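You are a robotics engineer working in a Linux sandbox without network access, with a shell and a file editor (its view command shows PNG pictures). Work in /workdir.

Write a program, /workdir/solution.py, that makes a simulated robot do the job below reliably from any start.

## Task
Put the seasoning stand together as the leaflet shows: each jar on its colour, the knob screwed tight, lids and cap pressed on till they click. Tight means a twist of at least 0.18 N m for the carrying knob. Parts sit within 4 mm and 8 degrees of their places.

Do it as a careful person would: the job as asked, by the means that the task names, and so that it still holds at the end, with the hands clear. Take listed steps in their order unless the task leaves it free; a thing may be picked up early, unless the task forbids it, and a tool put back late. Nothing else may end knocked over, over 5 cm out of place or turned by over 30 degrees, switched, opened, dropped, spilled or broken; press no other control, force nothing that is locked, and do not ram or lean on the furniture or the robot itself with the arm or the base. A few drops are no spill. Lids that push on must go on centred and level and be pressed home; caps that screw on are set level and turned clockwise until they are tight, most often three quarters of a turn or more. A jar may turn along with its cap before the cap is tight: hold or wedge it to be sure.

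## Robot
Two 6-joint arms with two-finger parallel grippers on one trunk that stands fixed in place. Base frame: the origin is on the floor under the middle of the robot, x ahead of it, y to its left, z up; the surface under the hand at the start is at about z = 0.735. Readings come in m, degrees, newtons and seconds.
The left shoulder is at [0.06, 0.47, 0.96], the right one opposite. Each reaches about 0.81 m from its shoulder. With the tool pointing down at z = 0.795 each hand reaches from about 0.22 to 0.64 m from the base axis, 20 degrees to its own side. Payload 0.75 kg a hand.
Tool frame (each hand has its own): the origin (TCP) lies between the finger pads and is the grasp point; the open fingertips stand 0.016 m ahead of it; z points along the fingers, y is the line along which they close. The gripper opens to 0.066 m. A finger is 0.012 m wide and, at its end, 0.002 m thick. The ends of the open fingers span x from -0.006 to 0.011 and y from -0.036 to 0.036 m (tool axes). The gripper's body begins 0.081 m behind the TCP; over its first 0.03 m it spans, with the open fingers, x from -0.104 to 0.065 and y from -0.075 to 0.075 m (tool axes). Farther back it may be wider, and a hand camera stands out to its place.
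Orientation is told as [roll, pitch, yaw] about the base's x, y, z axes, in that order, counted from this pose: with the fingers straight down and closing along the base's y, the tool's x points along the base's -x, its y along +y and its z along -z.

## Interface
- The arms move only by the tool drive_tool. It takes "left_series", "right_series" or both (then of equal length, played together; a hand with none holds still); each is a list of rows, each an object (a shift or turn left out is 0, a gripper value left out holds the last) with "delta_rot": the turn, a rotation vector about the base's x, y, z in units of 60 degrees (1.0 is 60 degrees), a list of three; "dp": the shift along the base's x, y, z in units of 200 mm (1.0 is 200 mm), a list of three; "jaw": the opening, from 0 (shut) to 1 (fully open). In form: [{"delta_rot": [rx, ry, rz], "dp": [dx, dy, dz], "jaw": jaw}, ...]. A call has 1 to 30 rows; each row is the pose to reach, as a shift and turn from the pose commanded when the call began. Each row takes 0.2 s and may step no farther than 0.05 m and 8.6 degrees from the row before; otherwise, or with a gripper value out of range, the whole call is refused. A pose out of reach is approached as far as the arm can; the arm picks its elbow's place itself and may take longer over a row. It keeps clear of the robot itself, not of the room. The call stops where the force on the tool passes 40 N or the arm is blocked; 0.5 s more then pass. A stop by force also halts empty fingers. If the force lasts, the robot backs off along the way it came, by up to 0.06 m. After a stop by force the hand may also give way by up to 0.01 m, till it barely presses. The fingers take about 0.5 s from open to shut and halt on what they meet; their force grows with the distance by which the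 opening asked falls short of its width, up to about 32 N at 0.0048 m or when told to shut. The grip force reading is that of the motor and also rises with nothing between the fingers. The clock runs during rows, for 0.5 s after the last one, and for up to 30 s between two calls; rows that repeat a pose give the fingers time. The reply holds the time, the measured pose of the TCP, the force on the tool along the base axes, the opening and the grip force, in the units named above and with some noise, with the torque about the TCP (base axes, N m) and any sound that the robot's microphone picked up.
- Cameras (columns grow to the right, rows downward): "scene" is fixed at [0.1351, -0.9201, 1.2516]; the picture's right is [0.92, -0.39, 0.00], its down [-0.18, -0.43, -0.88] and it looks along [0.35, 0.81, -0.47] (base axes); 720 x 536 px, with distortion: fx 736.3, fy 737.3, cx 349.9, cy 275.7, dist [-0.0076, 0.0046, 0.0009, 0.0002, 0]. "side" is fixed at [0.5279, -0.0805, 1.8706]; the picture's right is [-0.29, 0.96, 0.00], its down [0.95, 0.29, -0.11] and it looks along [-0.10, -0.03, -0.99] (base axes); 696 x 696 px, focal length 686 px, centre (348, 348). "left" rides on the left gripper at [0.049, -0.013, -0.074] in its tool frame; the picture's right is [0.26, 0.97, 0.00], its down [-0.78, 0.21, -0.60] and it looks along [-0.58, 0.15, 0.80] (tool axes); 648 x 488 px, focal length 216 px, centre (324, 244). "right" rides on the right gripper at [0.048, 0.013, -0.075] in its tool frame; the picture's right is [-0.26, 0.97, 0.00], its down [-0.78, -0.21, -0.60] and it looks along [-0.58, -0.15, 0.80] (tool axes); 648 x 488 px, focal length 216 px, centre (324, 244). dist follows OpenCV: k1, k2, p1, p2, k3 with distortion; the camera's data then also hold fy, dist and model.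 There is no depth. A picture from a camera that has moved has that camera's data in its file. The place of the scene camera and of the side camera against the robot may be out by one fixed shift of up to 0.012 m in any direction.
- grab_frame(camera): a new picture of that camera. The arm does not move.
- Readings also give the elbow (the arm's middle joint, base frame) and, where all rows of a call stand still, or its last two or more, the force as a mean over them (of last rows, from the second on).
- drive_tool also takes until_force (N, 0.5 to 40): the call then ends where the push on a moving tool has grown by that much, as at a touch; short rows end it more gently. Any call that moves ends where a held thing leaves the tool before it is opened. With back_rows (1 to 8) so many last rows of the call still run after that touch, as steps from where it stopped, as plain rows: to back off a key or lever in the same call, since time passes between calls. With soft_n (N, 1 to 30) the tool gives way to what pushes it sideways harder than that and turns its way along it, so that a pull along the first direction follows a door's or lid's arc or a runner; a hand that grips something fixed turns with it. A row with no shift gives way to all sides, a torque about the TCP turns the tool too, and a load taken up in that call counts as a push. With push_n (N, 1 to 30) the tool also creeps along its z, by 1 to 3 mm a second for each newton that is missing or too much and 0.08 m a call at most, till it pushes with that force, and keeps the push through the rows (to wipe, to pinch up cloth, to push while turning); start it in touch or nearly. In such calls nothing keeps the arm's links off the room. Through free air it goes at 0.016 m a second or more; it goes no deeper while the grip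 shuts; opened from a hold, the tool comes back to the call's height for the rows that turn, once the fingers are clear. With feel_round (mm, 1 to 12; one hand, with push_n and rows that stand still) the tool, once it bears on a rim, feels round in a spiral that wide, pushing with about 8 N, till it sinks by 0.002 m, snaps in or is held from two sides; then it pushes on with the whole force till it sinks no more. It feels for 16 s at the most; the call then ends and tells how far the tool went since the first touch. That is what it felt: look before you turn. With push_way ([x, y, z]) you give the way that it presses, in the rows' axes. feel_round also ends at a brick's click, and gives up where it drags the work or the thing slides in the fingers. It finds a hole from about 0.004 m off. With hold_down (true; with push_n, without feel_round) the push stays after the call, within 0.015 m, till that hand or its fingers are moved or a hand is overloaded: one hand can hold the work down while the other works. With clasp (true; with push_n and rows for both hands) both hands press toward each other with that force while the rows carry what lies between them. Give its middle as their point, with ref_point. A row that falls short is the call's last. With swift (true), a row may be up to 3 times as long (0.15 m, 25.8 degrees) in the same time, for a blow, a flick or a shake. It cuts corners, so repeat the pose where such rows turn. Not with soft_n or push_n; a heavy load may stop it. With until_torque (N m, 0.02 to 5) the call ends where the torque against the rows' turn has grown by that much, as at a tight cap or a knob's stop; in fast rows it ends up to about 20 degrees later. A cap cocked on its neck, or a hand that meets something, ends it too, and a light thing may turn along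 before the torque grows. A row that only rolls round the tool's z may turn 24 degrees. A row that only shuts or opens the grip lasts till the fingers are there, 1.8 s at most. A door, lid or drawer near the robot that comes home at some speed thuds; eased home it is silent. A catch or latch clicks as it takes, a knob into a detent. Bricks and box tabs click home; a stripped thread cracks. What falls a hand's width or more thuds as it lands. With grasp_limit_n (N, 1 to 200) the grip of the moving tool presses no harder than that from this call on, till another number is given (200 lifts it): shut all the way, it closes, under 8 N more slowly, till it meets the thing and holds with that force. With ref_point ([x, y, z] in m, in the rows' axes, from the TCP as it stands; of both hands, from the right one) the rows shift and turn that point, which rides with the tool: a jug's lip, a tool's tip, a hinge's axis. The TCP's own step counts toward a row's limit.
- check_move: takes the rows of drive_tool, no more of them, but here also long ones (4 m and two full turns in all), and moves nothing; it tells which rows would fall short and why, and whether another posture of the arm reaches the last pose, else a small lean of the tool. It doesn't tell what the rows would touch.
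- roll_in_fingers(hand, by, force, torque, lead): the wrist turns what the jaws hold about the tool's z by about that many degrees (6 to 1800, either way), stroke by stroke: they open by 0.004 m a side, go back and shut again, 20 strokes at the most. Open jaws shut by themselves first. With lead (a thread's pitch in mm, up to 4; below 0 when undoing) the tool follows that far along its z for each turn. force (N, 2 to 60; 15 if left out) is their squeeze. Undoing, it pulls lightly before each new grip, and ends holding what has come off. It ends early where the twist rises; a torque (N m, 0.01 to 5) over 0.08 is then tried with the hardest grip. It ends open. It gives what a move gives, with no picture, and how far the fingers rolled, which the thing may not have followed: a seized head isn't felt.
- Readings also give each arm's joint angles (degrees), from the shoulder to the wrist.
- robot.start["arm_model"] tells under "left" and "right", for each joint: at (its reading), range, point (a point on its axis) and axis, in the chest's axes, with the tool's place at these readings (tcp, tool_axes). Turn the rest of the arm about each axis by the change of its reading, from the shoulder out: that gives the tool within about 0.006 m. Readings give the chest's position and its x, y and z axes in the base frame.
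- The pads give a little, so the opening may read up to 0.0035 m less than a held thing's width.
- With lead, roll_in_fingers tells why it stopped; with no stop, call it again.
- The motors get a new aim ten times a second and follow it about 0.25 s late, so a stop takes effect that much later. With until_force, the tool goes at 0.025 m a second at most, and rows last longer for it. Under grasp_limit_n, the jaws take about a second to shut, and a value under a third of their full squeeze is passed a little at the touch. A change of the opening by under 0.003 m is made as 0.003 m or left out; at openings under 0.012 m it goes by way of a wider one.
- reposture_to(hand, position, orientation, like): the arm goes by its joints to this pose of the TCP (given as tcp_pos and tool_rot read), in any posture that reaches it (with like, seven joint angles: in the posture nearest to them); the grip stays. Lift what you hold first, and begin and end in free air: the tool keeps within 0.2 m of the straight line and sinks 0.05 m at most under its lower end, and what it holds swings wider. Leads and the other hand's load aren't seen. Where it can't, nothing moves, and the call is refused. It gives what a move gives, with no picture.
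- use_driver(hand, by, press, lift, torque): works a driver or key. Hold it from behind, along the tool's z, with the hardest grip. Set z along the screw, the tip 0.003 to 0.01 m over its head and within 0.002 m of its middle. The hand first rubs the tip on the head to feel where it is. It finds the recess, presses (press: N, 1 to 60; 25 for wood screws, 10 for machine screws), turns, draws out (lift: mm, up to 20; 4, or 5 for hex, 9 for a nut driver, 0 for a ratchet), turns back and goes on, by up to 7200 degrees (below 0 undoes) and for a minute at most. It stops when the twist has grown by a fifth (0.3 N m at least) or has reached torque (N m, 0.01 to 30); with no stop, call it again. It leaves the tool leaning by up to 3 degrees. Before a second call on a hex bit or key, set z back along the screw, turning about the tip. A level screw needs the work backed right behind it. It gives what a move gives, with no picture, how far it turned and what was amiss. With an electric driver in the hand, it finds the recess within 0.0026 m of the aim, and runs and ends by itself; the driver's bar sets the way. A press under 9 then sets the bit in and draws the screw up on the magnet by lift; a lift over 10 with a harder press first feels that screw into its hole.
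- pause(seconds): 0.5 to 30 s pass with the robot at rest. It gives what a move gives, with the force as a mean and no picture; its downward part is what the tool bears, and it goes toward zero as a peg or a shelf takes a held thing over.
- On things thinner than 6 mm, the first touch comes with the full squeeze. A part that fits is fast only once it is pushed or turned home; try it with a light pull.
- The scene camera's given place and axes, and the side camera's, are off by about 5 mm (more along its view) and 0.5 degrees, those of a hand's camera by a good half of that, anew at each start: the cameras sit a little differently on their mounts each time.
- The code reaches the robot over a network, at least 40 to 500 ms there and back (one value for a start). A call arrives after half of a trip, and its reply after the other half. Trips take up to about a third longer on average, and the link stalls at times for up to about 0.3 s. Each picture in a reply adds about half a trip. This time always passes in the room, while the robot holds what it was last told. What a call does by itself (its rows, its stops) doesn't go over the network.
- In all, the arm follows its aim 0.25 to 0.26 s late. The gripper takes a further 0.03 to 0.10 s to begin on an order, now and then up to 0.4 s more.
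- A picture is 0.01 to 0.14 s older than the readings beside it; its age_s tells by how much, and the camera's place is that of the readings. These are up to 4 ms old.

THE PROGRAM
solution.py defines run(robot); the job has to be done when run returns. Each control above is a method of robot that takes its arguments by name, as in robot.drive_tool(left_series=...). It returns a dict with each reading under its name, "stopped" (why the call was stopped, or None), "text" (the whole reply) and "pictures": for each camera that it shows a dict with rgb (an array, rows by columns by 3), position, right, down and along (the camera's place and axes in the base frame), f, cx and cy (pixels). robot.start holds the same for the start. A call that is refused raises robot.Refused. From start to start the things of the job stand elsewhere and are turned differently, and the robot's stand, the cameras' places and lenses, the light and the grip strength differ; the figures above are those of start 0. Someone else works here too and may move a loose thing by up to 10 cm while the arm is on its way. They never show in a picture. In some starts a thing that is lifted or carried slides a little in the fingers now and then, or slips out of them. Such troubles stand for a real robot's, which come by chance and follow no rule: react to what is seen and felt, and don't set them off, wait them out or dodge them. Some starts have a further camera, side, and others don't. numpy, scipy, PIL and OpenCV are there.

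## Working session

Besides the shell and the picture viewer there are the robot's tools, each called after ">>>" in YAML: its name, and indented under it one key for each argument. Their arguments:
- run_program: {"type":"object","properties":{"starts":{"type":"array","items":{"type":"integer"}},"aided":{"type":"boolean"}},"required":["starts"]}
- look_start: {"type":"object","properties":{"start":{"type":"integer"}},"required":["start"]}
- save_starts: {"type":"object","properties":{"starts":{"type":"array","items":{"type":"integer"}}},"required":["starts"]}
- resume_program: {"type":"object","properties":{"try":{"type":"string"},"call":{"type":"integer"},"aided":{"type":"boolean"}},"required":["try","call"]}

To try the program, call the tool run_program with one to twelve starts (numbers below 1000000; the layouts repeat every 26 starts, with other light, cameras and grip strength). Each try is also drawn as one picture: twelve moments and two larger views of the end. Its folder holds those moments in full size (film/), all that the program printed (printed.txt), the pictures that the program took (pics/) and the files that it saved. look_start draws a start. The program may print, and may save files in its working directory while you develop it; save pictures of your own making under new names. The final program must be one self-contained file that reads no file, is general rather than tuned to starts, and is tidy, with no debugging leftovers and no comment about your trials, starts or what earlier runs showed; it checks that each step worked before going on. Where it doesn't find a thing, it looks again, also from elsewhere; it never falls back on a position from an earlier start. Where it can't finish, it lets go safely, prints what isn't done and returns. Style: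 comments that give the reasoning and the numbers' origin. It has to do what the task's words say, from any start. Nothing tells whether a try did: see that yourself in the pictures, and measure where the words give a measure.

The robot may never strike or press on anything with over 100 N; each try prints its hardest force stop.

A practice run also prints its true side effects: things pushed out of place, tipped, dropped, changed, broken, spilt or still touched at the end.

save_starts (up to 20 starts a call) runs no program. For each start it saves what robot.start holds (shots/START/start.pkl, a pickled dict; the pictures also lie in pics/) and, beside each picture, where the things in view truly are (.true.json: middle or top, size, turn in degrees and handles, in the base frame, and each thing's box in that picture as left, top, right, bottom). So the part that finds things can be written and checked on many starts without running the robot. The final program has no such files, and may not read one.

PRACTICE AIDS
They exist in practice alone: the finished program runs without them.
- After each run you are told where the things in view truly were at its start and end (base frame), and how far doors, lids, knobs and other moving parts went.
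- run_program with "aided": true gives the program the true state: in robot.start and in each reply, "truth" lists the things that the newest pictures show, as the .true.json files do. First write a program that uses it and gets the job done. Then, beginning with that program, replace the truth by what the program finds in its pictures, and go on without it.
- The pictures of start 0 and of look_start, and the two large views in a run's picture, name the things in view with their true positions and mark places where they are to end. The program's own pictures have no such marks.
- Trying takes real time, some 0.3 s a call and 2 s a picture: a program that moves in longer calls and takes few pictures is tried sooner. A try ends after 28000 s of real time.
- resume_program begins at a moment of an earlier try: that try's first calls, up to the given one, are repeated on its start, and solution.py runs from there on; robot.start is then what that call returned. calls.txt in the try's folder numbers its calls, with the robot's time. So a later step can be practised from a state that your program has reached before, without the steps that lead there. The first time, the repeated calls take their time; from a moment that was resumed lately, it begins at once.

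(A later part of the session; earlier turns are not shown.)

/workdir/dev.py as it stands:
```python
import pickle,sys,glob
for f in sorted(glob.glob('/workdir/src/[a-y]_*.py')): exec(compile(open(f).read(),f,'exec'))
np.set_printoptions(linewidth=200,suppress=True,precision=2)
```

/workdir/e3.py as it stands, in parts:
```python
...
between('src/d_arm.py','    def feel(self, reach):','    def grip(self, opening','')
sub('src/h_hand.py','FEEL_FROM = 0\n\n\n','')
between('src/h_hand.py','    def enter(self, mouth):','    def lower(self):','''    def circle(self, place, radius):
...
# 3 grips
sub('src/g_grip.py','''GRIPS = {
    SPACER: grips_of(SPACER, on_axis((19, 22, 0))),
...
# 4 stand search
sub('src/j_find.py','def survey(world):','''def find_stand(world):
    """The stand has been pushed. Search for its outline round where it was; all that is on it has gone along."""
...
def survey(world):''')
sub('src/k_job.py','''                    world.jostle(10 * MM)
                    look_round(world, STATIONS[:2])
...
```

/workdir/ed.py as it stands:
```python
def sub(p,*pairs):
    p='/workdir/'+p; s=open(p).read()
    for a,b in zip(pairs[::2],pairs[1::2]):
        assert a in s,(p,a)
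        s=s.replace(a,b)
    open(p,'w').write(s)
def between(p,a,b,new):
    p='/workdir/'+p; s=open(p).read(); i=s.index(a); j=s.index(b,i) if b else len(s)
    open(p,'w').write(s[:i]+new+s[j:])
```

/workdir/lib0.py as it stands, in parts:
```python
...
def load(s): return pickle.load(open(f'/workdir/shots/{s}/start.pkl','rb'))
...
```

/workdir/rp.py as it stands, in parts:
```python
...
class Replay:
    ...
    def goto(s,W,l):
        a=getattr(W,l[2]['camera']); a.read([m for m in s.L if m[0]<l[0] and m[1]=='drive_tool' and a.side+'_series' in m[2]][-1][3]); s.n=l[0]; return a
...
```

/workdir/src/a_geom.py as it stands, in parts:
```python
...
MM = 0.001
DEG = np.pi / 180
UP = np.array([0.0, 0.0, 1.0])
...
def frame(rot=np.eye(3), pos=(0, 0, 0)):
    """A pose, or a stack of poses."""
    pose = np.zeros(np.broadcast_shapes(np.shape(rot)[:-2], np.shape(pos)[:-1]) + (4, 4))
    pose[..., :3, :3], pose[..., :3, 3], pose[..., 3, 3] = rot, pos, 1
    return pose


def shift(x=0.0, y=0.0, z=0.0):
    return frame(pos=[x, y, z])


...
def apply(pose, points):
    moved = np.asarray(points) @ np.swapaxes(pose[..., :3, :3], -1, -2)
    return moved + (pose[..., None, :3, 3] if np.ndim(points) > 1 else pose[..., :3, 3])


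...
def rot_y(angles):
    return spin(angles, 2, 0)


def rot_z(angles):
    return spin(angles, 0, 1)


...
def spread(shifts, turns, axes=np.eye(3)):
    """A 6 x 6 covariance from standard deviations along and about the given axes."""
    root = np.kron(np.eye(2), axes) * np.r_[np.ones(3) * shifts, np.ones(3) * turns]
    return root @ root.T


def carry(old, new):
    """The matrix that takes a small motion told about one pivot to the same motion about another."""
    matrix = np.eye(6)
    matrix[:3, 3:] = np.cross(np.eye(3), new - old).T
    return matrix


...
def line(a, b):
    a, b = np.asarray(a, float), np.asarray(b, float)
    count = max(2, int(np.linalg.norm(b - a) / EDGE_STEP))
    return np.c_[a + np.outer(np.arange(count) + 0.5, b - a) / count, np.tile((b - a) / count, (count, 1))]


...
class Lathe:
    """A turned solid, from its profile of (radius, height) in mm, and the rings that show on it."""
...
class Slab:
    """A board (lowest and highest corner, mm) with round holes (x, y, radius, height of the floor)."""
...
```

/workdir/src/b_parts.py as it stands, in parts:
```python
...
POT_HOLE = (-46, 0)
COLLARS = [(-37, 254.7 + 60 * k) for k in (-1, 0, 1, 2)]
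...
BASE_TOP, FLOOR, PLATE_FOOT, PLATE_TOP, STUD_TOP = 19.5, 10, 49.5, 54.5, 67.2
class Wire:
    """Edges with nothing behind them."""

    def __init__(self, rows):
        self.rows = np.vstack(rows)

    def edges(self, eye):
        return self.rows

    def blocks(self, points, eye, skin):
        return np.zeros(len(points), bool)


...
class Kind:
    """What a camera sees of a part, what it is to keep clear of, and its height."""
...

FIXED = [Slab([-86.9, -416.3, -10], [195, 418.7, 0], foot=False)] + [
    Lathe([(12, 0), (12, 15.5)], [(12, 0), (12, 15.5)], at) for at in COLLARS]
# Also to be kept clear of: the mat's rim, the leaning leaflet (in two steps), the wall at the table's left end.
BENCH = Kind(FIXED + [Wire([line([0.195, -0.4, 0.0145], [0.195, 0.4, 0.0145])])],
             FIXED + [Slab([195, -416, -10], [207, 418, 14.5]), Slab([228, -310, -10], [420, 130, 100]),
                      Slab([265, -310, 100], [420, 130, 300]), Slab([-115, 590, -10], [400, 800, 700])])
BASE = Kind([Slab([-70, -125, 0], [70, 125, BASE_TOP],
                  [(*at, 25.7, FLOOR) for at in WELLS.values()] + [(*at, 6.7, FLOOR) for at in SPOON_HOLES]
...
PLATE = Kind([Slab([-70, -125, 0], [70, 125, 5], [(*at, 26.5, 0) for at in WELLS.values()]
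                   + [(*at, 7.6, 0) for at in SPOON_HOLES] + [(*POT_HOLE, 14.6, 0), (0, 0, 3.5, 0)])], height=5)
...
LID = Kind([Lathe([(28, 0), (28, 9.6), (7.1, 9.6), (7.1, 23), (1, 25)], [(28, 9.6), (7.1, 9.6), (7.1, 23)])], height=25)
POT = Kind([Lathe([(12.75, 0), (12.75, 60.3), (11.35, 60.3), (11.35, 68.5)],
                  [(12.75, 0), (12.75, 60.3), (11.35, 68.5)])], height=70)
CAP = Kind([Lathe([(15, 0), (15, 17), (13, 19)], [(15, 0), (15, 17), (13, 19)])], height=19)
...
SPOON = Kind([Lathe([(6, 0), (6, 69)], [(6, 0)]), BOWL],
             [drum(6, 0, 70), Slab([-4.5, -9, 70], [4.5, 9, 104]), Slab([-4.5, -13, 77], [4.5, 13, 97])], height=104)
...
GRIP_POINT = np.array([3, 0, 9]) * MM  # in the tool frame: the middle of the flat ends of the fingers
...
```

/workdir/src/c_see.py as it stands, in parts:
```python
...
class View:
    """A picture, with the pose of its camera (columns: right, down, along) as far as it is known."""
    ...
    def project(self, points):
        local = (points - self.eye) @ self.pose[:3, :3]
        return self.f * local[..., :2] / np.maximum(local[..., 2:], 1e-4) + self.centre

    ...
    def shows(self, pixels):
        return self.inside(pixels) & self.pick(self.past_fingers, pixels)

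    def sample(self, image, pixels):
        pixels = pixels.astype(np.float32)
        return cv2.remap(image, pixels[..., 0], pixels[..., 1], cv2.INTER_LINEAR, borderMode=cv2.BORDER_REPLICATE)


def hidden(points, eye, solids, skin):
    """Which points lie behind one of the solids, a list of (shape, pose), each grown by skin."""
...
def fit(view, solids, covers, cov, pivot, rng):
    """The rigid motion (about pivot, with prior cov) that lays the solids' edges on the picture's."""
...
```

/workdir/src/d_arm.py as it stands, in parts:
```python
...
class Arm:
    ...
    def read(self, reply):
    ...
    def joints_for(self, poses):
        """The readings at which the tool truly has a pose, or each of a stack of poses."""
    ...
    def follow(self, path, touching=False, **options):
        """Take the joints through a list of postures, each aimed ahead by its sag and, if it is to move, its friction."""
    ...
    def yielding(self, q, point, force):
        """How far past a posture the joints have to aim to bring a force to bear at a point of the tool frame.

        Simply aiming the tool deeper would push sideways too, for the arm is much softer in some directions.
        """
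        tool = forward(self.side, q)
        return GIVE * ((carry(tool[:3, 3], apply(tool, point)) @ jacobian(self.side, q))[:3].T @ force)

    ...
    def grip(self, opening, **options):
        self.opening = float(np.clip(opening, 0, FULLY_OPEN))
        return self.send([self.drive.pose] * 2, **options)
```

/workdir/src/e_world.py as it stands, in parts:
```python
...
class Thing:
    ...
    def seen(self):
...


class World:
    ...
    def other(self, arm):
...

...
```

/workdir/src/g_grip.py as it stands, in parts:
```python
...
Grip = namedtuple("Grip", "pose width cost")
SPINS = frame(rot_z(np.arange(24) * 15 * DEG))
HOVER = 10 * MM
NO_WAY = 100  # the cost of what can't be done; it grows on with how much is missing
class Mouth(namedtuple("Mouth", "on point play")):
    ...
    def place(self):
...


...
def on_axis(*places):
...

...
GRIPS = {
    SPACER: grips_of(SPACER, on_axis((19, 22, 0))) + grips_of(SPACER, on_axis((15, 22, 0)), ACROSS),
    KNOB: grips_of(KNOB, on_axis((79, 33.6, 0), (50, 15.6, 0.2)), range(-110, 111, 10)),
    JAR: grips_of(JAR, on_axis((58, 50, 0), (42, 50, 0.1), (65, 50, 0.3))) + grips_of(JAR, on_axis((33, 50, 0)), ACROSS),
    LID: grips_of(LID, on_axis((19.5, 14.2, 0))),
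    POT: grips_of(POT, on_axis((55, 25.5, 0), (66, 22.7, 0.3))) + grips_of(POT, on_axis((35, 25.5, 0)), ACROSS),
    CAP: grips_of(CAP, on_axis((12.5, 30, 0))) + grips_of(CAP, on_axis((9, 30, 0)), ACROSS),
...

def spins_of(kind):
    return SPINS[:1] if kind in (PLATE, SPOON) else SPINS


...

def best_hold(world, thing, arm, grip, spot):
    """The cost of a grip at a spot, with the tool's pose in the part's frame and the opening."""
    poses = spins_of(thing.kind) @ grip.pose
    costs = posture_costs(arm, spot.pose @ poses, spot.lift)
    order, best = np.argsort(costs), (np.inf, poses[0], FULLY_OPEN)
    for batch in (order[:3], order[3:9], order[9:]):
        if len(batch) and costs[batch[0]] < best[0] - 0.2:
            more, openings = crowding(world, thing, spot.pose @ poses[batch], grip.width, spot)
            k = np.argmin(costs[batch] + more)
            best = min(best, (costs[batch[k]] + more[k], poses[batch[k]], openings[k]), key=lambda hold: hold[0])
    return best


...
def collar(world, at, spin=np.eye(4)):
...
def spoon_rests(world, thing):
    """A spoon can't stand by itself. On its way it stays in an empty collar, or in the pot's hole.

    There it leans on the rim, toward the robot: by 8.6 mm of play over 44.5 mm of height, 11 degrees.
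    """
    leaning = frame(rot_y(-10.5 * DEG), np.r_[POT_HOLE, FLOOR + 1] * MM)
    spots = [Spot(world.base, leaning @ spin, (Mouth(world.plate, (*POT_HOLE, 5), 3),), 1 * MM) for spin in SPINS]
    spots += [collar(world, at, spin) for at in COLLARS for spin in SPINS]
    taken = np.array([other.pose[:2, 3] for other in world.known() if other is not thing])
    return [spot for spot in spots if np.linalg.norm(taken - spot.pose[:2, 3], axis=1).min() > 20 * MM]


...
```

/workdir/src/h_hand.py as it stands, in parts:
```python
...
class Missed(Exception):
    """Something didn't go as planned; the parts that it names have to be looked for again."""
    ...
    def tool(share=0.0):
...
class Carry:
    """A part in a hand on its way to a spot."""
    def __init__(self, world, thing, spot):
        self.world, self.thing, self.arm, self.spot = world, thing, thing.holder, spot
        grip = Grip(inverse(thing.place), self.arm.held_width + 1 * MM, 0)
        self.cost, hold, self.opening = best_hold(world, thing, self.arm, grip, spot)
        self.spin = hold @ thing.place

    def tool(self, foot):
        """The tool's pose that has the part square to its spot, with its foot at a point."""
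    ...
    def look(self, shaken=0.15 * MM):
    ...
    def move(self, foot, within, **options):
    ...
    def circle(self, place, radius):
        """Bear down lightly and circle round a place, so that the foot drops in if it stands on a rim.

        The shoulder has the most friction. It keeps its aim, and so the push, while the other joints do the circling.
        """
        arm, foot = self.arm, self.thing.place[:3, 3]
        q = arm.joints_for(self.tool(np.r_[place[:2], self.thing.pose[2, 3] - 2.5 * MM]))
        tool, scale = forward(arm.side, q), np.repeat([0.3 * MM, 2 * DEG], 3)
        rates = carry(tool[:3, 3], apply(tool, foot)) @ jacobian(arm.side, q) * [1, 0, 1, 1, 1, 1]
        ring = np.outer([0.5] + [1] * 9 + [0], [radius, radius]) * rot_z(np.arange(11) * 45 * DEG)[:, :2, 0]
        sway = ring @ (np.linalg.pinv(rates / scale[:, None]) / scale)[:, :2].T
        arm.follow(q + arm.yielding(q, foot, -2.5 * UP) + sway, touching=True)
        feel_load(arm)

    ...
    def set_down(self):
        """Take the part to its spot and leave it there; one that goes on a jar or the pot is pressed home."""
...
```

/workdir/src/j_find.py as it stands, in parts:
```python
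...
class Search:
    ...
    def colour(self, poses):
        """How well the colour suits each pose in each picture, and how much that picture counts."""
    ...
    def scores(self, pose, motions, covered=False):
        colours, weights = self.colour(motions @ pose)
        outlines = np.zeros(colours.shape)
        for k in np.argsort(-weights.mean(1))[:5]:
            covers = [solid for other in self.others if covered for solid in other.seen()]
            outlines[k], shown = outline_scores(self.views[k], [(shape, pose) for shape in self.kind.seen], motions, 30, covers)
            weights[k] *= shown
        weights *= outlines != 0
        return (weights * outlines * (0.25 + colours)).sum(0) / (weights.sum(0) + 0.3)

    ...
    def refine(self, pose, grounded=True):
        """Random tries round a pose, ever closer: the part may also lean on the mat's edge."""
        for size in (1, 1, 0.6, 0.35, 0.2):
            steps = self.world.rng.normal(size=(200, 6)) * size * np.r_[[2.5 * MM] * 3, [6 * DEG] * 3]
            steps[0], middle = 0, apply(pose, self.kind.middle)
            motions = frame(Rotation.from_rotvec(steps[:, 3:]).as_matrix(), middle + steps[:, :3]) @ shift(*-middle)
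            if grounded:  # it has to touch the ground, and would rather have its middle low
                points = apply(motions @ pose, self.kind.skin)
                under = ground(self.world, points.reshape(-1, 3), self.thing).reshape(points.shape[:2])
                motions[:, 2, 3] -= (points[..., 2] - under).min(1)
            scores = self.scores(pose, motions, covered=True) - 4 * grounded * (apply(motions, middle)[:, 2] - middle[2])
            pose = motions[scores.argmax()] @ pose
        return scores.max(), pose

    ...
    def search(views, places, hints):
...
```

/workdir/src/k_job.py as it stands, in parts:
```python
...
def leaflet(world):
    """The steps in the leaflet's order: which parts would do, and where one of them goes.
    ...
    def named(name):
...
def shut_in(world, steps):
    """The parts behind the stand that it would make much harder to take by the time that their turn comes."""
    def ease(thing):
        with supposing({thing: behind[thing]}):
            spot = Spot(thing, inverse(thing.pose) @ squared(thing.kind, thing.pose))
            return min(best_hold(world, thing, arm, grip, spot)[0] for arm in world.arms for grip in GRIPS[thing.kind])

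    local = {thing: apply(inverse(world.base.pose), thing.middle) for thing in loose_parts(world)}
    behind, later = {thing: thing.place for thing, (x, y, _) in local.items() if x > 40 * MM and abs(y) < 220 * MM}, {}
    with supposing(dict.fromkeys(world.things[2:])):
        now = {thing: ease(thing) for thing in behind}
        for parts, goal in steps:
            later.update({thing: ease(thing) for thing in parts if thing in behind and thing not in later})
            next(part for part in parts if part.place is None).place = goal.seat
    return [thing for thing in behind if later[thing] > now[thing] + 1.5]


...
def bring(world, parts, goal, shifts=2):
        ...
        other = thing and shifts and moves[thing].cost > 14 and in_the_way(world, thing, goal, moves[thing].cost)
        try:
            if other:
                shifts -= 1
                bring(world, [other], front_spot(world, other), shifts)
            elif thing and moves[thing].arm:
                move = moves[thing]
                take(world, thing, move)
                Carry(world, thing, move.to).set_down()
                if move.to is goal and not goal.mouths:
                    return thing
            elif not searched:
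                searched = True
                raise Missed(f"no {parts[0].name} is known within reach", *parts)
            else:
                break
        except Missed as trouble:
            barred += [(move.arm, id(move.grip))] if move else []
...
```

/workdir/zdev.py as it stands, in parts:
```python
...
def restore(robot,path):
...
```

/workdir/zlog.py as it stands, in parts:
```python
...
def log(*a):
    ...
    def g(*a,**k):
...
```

View /workdir/v/a.png

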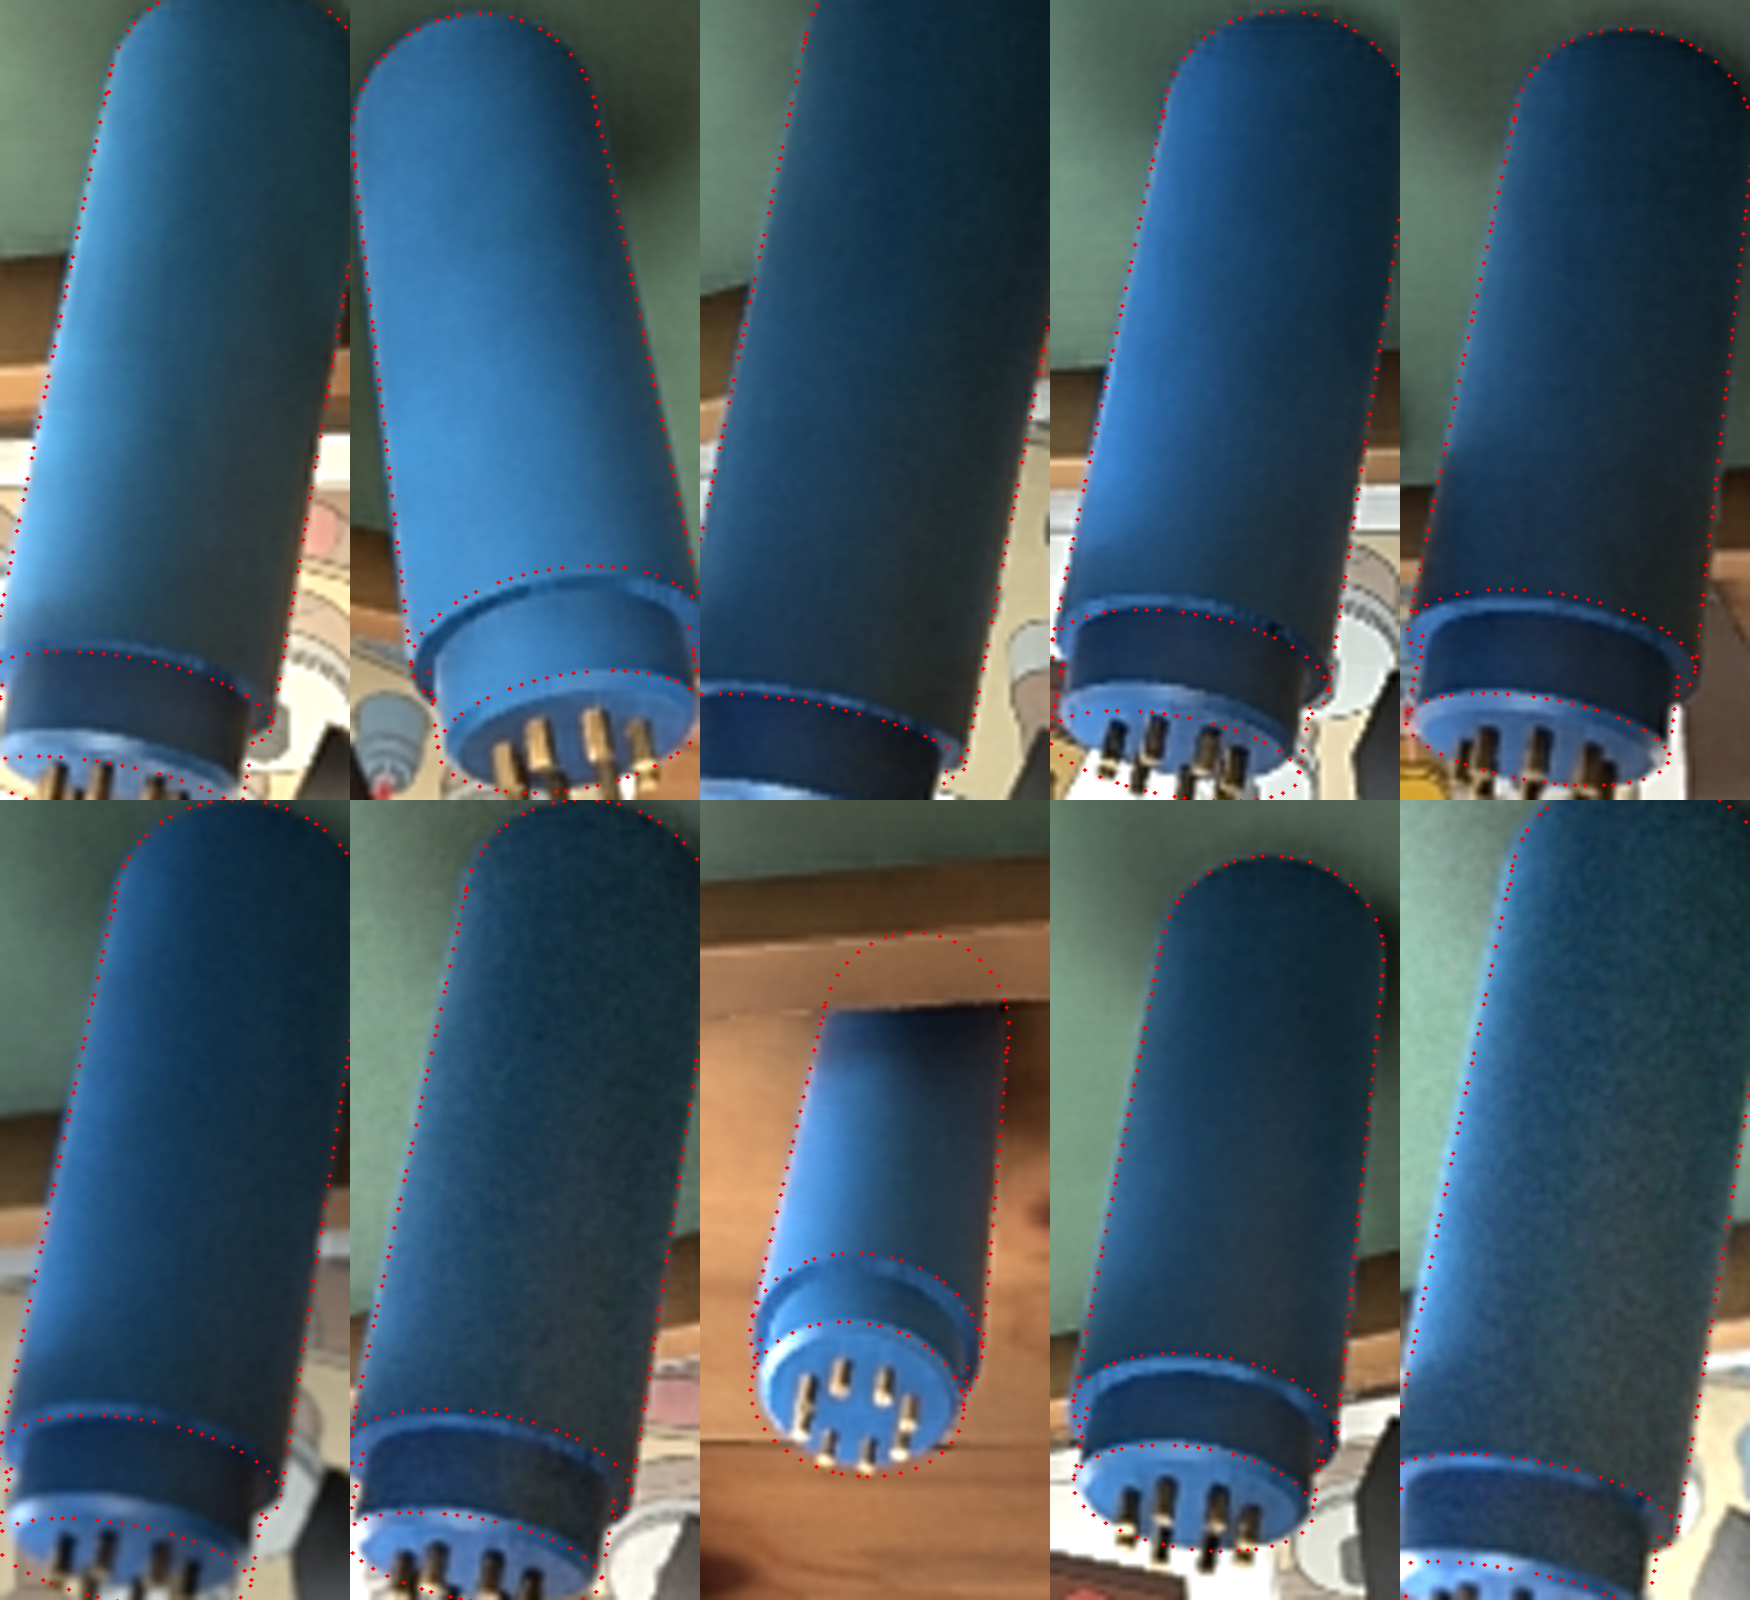

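```bash
cd /workdir && export OMP_NUM_THREADS=1 OPENBLAS_NUM_THREADS=1 && cat > q19.py <<'EOF'
from rp import *
data=pickle.load(open('/tmp/pot.pkl','rb')); rng=np.random.default_rng(0); VS=[]
for run,V in data:
    if run.endswith('144'): continue
    for rgb,f,c,pose,foot in V[1:]:
        v=View(dict(rgb=rgb,f=f,cx=c[0]+.5,cy=c[1]+.5,right=pose[:3,0],down=pose[:3,1],along=pose[:3,2],position=pose[:3,3]))
        class V2(View): smooth=v.smooth
        v.__class__=V2; VS.append((v,foot))
def kind(R,zs,rn,zt,z0): return Lathe([(R,z0),(R,zs),(rn,zs),(rn,zt)],[(R,z0),(R,zs),(rn,zs),(rn,zt)])
def score(p):
    L=kind(*p); return np.mean([fit(v,[(L,shift(*f))],[],spread([1.5*MM,1.5*MM,0.3*MM],0.2*DEG),f,rng).share for v,f in VS])
p=np.array([12.75,60.3,10.8,68,0]); best=score(p); print(best)
for st in (1,0.5,0.25):
  for rep in range(2):
    for i,s in enumerate([0.2,0.7,0.3,0.7,0.7]):
        for sg in (1,-1):
            q=p.copy(); q[i]+=sg*s*st; sc=score(q)
            if sc>best: best,p=sc,q; break
    print(p,best,flush=True)
L=kind(*p); out=[]
for v,f in VS:
    r=fit(v,[(L,shift(*f))],[],spread(2*MM,1*DEG),f,rng); out.append((apply(r.motion,f+[0,0,.06])-f)[2]/MM-60)
print(np.round(out,1),np.std(out))
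EOF
timeout 550 python q19.py
```

```text
0.8109071316108052
[12.9 61.  10.8 68.   0.7] 0.8259275260296418
[12.8 61.  10.8 68.   1.4] 0.840157929327688
[12.8 61.  10.8 67.7  1.8] 0.8450776581591748
[12.8 61.  10.8 67.7  1.8] 0.845279962269991
[12.8 61.  10.8 67.7  1.8] 0.845279962269991
[12.8 61.  10.8 67.7  1.8] 0.845279962269991
[-1.3 -1.5  1.   0.9 -1.  -1.5 -1.2 -1.6  0.7  0.9 -0.5 -1.5 -0.5  0.3  0.4  0.9 -0.7  0.4  0.3  1. ] 0.9690848691839968
```

```bash
cd /workdir && cat > e4.py <<'EOF'
from ed import *
sub('src/b_parts.py','''POT = Kind([Lathe([(12.75, 0), (12.75, 60.3), (11.35, 60.3), (11.35, 68.5)],
                  [(12.75, 0), (12.75, 60.3), (11.35, 68.5)])], height=70)''',
'''POT = Kind([Lathe([(12.8, 1.5), (12.8, 61), (10.8, 61), (10.8, 67.8)], [(12.8, 1.5), (12.8, 61), (10.8, 61), (10.8, 67.8)])],
           [Lathe([(12.8, 0), (12.8, 61), (10.8, 61), (10.8, 70)], [])], height=70)''',
'''FIXED = [Slab([-86.9, -416.3, -10], [195, 418.7, 0], foot=False)] + [
    Lathe([(12, 0), (12, 15.5)], [(12, 0), (12, 15.5)], at) for at in COLLARS]
# Also to be kept clear of: the mat's rim, the leaning leaflet (in two steps), the wall at the table's left end.
BENCH = Kind(FIXED + [Wire([line([0.195, -0.4, 0.0145], [0.195, 0.4, 0.0145])])],
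             FIXED + [Slab([195, -416, -10], [207, 418, 14.5]), Slab([228, -310, -10], [420, 130, 100]),
                      Slab([265, -310, 100], [420, 130, 300]), Slab([-115, 590, -10], [400, 800, 700])])
''','''MAT, RIM = Slab([-86.9, -416.3, -10], [195, 418.7, 0], foot=False), Slab([195, -416, -10], [205, 418, 14.5], foot=False)
FIXED = [MAT, RIM] + [Lathe([(12, 0), (12, 15.5)], [(12, 0), (12, 15.5)], at) for at in COLLARS]
# Also to be kept clear of: the leaning leaflet (in two steps) and the wall at the table's left end.
BENCH = Kind(FIXED, FIXED + [Slab([228, -310, -10], [420, 130, 100]), Slab([265, -310, 100], [420, 130, 300]),
                             Slab([-115, 590, -10], [400, 800, 700])])
''')
sub('src/g_grip.py','on_axis((55, 25.5, 0), (66, 22.7, 0.3))','on_axis((55, 25.5, 0), (61, 25.5, 0.3), (66, 23, 1.5))')
EOF
python e4.py; export OMP_NUM_THREADS=1 OPENBLAS_NUM_THREADS=1; cat > q20.py <<'EOF'
from rp import *
import re
# rim thickness: profile across the far top edge
for run in ('021_start144','021_start131','021_start149','021_start140'):
    txt=open('runs/%s/log.txt'%run).read(); st=int(re.search(r'^(\d+) BRING pot',txt,re.M)[1])
    R=Replay(run); W,_=restore(R,f'runs/{run}/b{st:04d}.state'); t=named(W,'pot')
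    goal=next(g for p,g in leaflet(W) if t in p)
    for z in (55,61,66):
        gs=[g for g in GRIPS[POT] if abs(apply(g.pose,GRIP_POINT)[2]/MM-z)<0.1]
        print(run[-3:],z,[(a.side[0],)+min((round(best_hold(W,t,a,g,goal)[0],1),round(np.arcsin(-g.pose[2,0])/DEG)) for g in gs) for a in W.arms])
    for l in [l for l in R.shots if l[0]>st][:2]:
        v=W.look(R.goto(W,l),t); xs=np.arange(190,216,0.5)
        P=apply(W.bench.pose,np.array([[(x,y,14.5) for x in xs] for y in np.arange(-100,300,5.)])*MM); u=v.project(P); ok=v.shows(u).all(1)
        c=v.sample(v.smooth,u)[ok]; g=np.linalg.norm(np.gradient(c,axis=1),axis=2); g=np.median(g,0)
        print('   ',ok.sum(),[(float(xs[i]),round(float(g[i]),1)) for i in range(1,len(xs)-1) if g[i]>g[i-1] and g[i]>=g[i+1] and g[i]>1.5],'bench %.2f pot %.2f'%(v.fits[W.bench].share,v.fits[t].share))
EOF
python q20.py
```

```text
144 55 [('l', np.float64(3.2), -50), ('r', np.float64(3.0), -54)]
144 61 [('l', np.float64(2.2), 28), ('r', np.float64(2.1), 28)]
144 66 [('l', np.float64(1.4), 14), ('r', np.float64(1.3), 14)]
    60 [(195.0, 55.0), (198.0, 1.8), (202.5, 12.1), (207.0, 1.9), (212.5, 1.6), (214.5, 1.8)] bench 0.63 pot 0.91
    63 [(195.5, 29.0), (197.0, 5.1), (203.5, 10.0), (211.5, 1.6)] bench 0.68 pot 0.36
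131 55 [('l', np.float64(3.3), -54), ('r', np.float64(3.2), -46)]
131 61 [('l', np.float64(2.7), -46), ('r', np.float64(2.1), 14)]
131 66 [('l', np.float64(1.5), 28), ('r', np.float64(1.1), 7)]
    66 [(190.5, 2.0), (195.0, 35.7), (197.0, 5.6), (203.0, 5.2), (210.5, 2.9), (215.0, 8.0)] bench 0.70 pot 0.88
    66 [(196.0, 32.0), (198.5, 4.9), (204.0, 9.0), (207.5, 2.0), (210.5, 8.9), (214.5, 30.4)] bench 0.76 pot 0.89
149 55 [('l', np.float64(16.3), -62), ('r', np.float64(3.3), -46)]
149 61 [('l', np.float64(5.1), 46), ('r', np.float64(2.0), 14)]
149 66 [('l', np.float64(2.7), -35), ('r', np.float64(1.0), 7)]
    68 [(195.0, 22.9), (198.5, 2.6), (203.5, 12.2), (207.5, 3.5), (209.5, 4.1), (210.5, 4.1), (213.0, 4.5), (215.0, 3.2)] bench 0.75 pot 0.80
    59 [(195.5, 20.6), (199.0, 2.5), (203.5, 6.1), (204.5, 6.7), (206.5, 3.5), (208.0, 2.6), (212.0, 2.3), (213.0, 2.1), (214.0, 2.3)] bench 0.73 pot 0.79
140 55 [('l', np.float64(0.4), 14), ('r', np.float64(0.3), 14)]
140 61 [('l', np.float64(0.4), 14), ('r', np.float64(0.3), 14)]
140 66 [('l', np.float64(0.4), 14), ('r', np.float64(0.3), 14)]
    74 [(195.5, 23.8), (198.5, 2.5), (203.0, 6.9), (206.5, 2.1), (207.5, 1.9), (209.5, 2.1), (212.5, 1.8), (214.0, 2.2), (215.0, 2.1)] bench 0.74 pot 0.87
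    44 [(191.5, 33.4), (195.5, 24.7), (199.0, 2.1), (203.0, 1.7), (204.0, 1.9)] bench 0.73 pot 0.85
```

```bash
cd /workdir && cat > e5.py <<'EOF'
from ed import *
sub('src/b_parts.py','''MAT, RIM = Slab([-86.9, -416.3, -10], [195, 418.7, 0], foot=False), Slab([195, -416, -10], [205, 418, 14.5], foot=False)
FIXED = [MAT, RIM] + [Lathe([(12, 0), (12, 15.5)], [(12, 0), (12, 15.5)], at) for at in COLLARS]
# Also to be kept clear of: the leaning leaflet (in two steps) and the wall at the table's left end.
BENCH = Kind(FIXED, FIXED + [Slab([228, -310, -10], [420, 130, 100]), Slab([265, -310, 100], [420, 130, 300]),
                             Slab([-115, 590, -10], [400, 800, 700])])
''','''FIXED = [Slab([-86.9, -416.3, -10], [195, 418.7, 0], foot=False)] + [
    Lathe([(12, 0), (12, 15.5)], [(12, 0), (12, 15.5)], at) for at in COLLARS]
RIM = Slab([195, -416, -10], [203, 418, 14.5])  # behind the mat; only its near edge stands out from the table
# Also to be kept clear of: the leaning leaflet (in two steps) and the wall at the table's left end.
BENCH = Kind(FIXED + [Wire([line([0.195, -0.4, 0.0145], [0.195, 0.4, 0.0145])], RIM)],
             FIXED + [RIM, Slab([228, -310, -10], [420, 130, 100]), Slab([265, -310, 100], [420, 130, 300]),
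                      Slab([-115, 590, -10], [400, 800, 700])])
''','''    """Edges with nothing behind them."""

    def __init__(self, rows):
        self.rows = np.vstack(rows)
''','''    """Edges of a body, or with nothing behind them."""

    def __init__(self, rows, body=None):
        self.rows, self.body = np.vstack(rows), body
''','        return np.zeros(len(points), bool)\n','        return self.body.blocks(points, eye, skin) if self.body else np.zeros(len(points), bool)\n')
sub('src/h_hand.py','''        q = arm.joints_for(self.tool(np.r_[place[:2], self.thing.pose[2, 3] - 2.5 * MM]))
''','''        q = arm.joints_for(self.tool(np.r_[place[:2], self.thing.pose[2, 3]]))
''','''        arm.follow(q + arm.yielding(q, foot, -2.5 * UP) + sway, touching=True)
''','''        arm.follow([q, q, *(q + arm.yielding(q, foot, -4.5 * UP) + sway)], touching=True)
''','''best_hold(world, thing, self.arm, grip, spot)
''','''best_hold(world, thing, self.arm, grip, spot, 72)
''')
sub('src/g_grip.py','''def spins_of(kind):
    return SPINS[:1] if kind in (PLATE, SPOON) else SPINS
''','''def spins_of(kind, count=24):
    """The ways in which a part can be spun about its axis and be the same."""
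    return frame(rot_z(np.arange(1 if kind in (PLATE, SPOON) else count) * 2 * np.pi / count))
''','SPINS = frame(rot_z(np.arange(24) * 15 * DEG))\n','',
'''def best_hold(world, thing, arm, grip, spot):''','''def best_hold(world, thing, arm, grip, spot, spins=24):''',
'poses = spins_of(thing.kind) @ grip.pose','poses = spins_of(thing.kind, spins) @ grip.pose',
'for batch in (order[:3], order[3:9], order[9:]):','for batch in np.split(order, [3, 9, 24]):',
'''1 * MM) for spin in SPINS]
    spots += [collar(world, at, spin) for at in COLLARS for spin in SPINS]''','''1 * MM) for spin in spins]
    spots += [collar(world, at, spin) for at in COLLARS for spin in spins]''',
'''    leaning = frame(rot_y(-10.5 * DEG), np.r_[POT_HOLE, FLOOR + 1] * MM)
''','''    leaning, spins = frame(rot_y(-10.5 * DEG), np.r_[POT_HOLE, FLOOR + 1] * MM), spins_of(POT)
''')
sub('src/k_job.py','''                Carry(world, thing, move.to).set_down()
''','''                carry = Carry(world, thing, move.to)
                if carry.cost > 1.2 * NO_WAY:
                    raise Missed(f"the {thing.name} can't be set down there as it is held")
                carry.set_down()
''','''    """The parts behind the stand that it would make much harder to take by the time that their turn comes."""
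''','''    """The parts behind the stand that it would make much harder to take by the time that their turn comes.

    The pot counts among them in any case: it topples easily, and lying there it would be out of reach.
    """
''','if later[thing] > now[thing] + 1.5]','if later[thing] > now[thing] + 1.5 or thing.kind is POT]',
'if x > 40 * MM and abs(y) < 220 * MM}','if x > 40 * MM and abs(y) < 250 * MM}')
sub('src/j_find.py','''        colours, weights = self.colour(motions @ pose)
        outlines = np.zeros(colours.shape)
        for k in np.argsort(-weights.mean(1))[:5]:
            covers = [solid for other in self.others if covered for solid in other.seen()]
''','''        """How well the part suits the pictures after each motion; if covered, with an eye to what stands in front of it."""
        colours, weights = self.colour(motions @ pose)
        outlines, covers = np.zeros(colours.shape), [solid for other in self.others if covered for solid in other.seen()]
        bare = np.array([1.01 - hidden(apply(pose, self.kind.skin), view.eye, covers, -1 * MM).mean() for view in self.views])
        weights *= (bare / bare.max())[:, None] ** 3
        for k in np.argsort(-weights.mean(1))[:5]:
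''','- 4 * grounded *','- 15 * grounded *')
EOF
python e5.py; grep -n SPINS src/*.py; cat fl.py f5.py | head -70; ls /tmp/*.pkl /tmp/wv* 2>/dev/null | head -30
```

```text
from rp import *
def loadwv(run):
    W,V=pickle.load(open(f'/workdir/runs/{run}/wv.pkl','rb')); s=int(run.split('start')[1])
    for t,k in zip(W.things,(BENCH,BASE,PLATE)): t.kind=k
    T=lib0.truth(s%26); pl=next(t for t in T if 'plate' in t['name'])['centre']; M=W.bench.pose@shift(-pl[0]+0.1129,-pl[1]+0.2847,-MAT_TOP); out=[]
    for t in T:
        n=next(k for k in KINDS if k in t['name'] and k!='base'); out.append((n,apply(M,t['centre']),t['tilt'],t['yaw']))
    return W,V,out
RUNS=sorted(os.path.basename(os.path.dirname(f)) for f in glob.glob('/workdir/runs/*/wv.pkl'))
from fl import *
from collections import defaultdict
S=defaultdict(list); rng=np.random.default_rng(0); G=[]
def chroma(c): c=np.log(c+4.0); return np.stack([c[...,0]-c[...,1],c[...,2]-c[...,1],c[...,1]],-1)
for run in RUNS:
    W,V,T=loadwv(run)
    for v in V:
        im=chroma(cv2.GaussianBlur(v.smooth,(0,0),1.0))
        P=apply(W.bench.pose,grid(-0.08,0.19,-0.41,0.41,0.01)); P=P[v.inside(v.project(P))]; P=P[~hidden(P,v.eye,v.covers()+W.base.seen()+W.plate.seen(),3*MM)]
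        mat=np.median(v.pick(im,v.project(P)),0); G.append(mat)
        P=apply(W.bench.pose,grid(-0.22,-0.1,-0.55,0.41,0.01))-0.01*UP; P=P[v.inside(v.project(P))]; P=P[~hidden(P,v.eye,v.covers(),3*MM)]
        if len(P)>20: S['table'].append(np.median(v.pick(im,v.project(P)),0)-mat)
        for n,c,tilt,yaw in T:
            if n in('plate',): continue
            P=c+rng.normal(0,0.003,(20,3))
            if n=='lid': a=rng.uniform(0,7,20); P=c+np.c_[0.02*np.cos(a),0.02*np.sin(a),0*a-0.003]
            if n=='spoon': P=c+[0,0,0.035]+rng.normal(0,0.002,(20,3))
            if v.inside(v.project(c),10) and not hidden(c[None],v.eye,v.covers(),8*MM)[0] and np.linalg.norm(c-v.eye)<0.45: S[n].append(np.median(v.pick(im,v.project(P)),0)-mat)
print('mat',np.percentile(G,[2,50,98],axis=0).T.round(2).tolist())
for n,x in S.items(): print(n,len(x),np.percentile(x,[8,50,92],axis=0).T.round(2).tolist())
/tmp/cap.pkl
/tmp/pot.pkl
```

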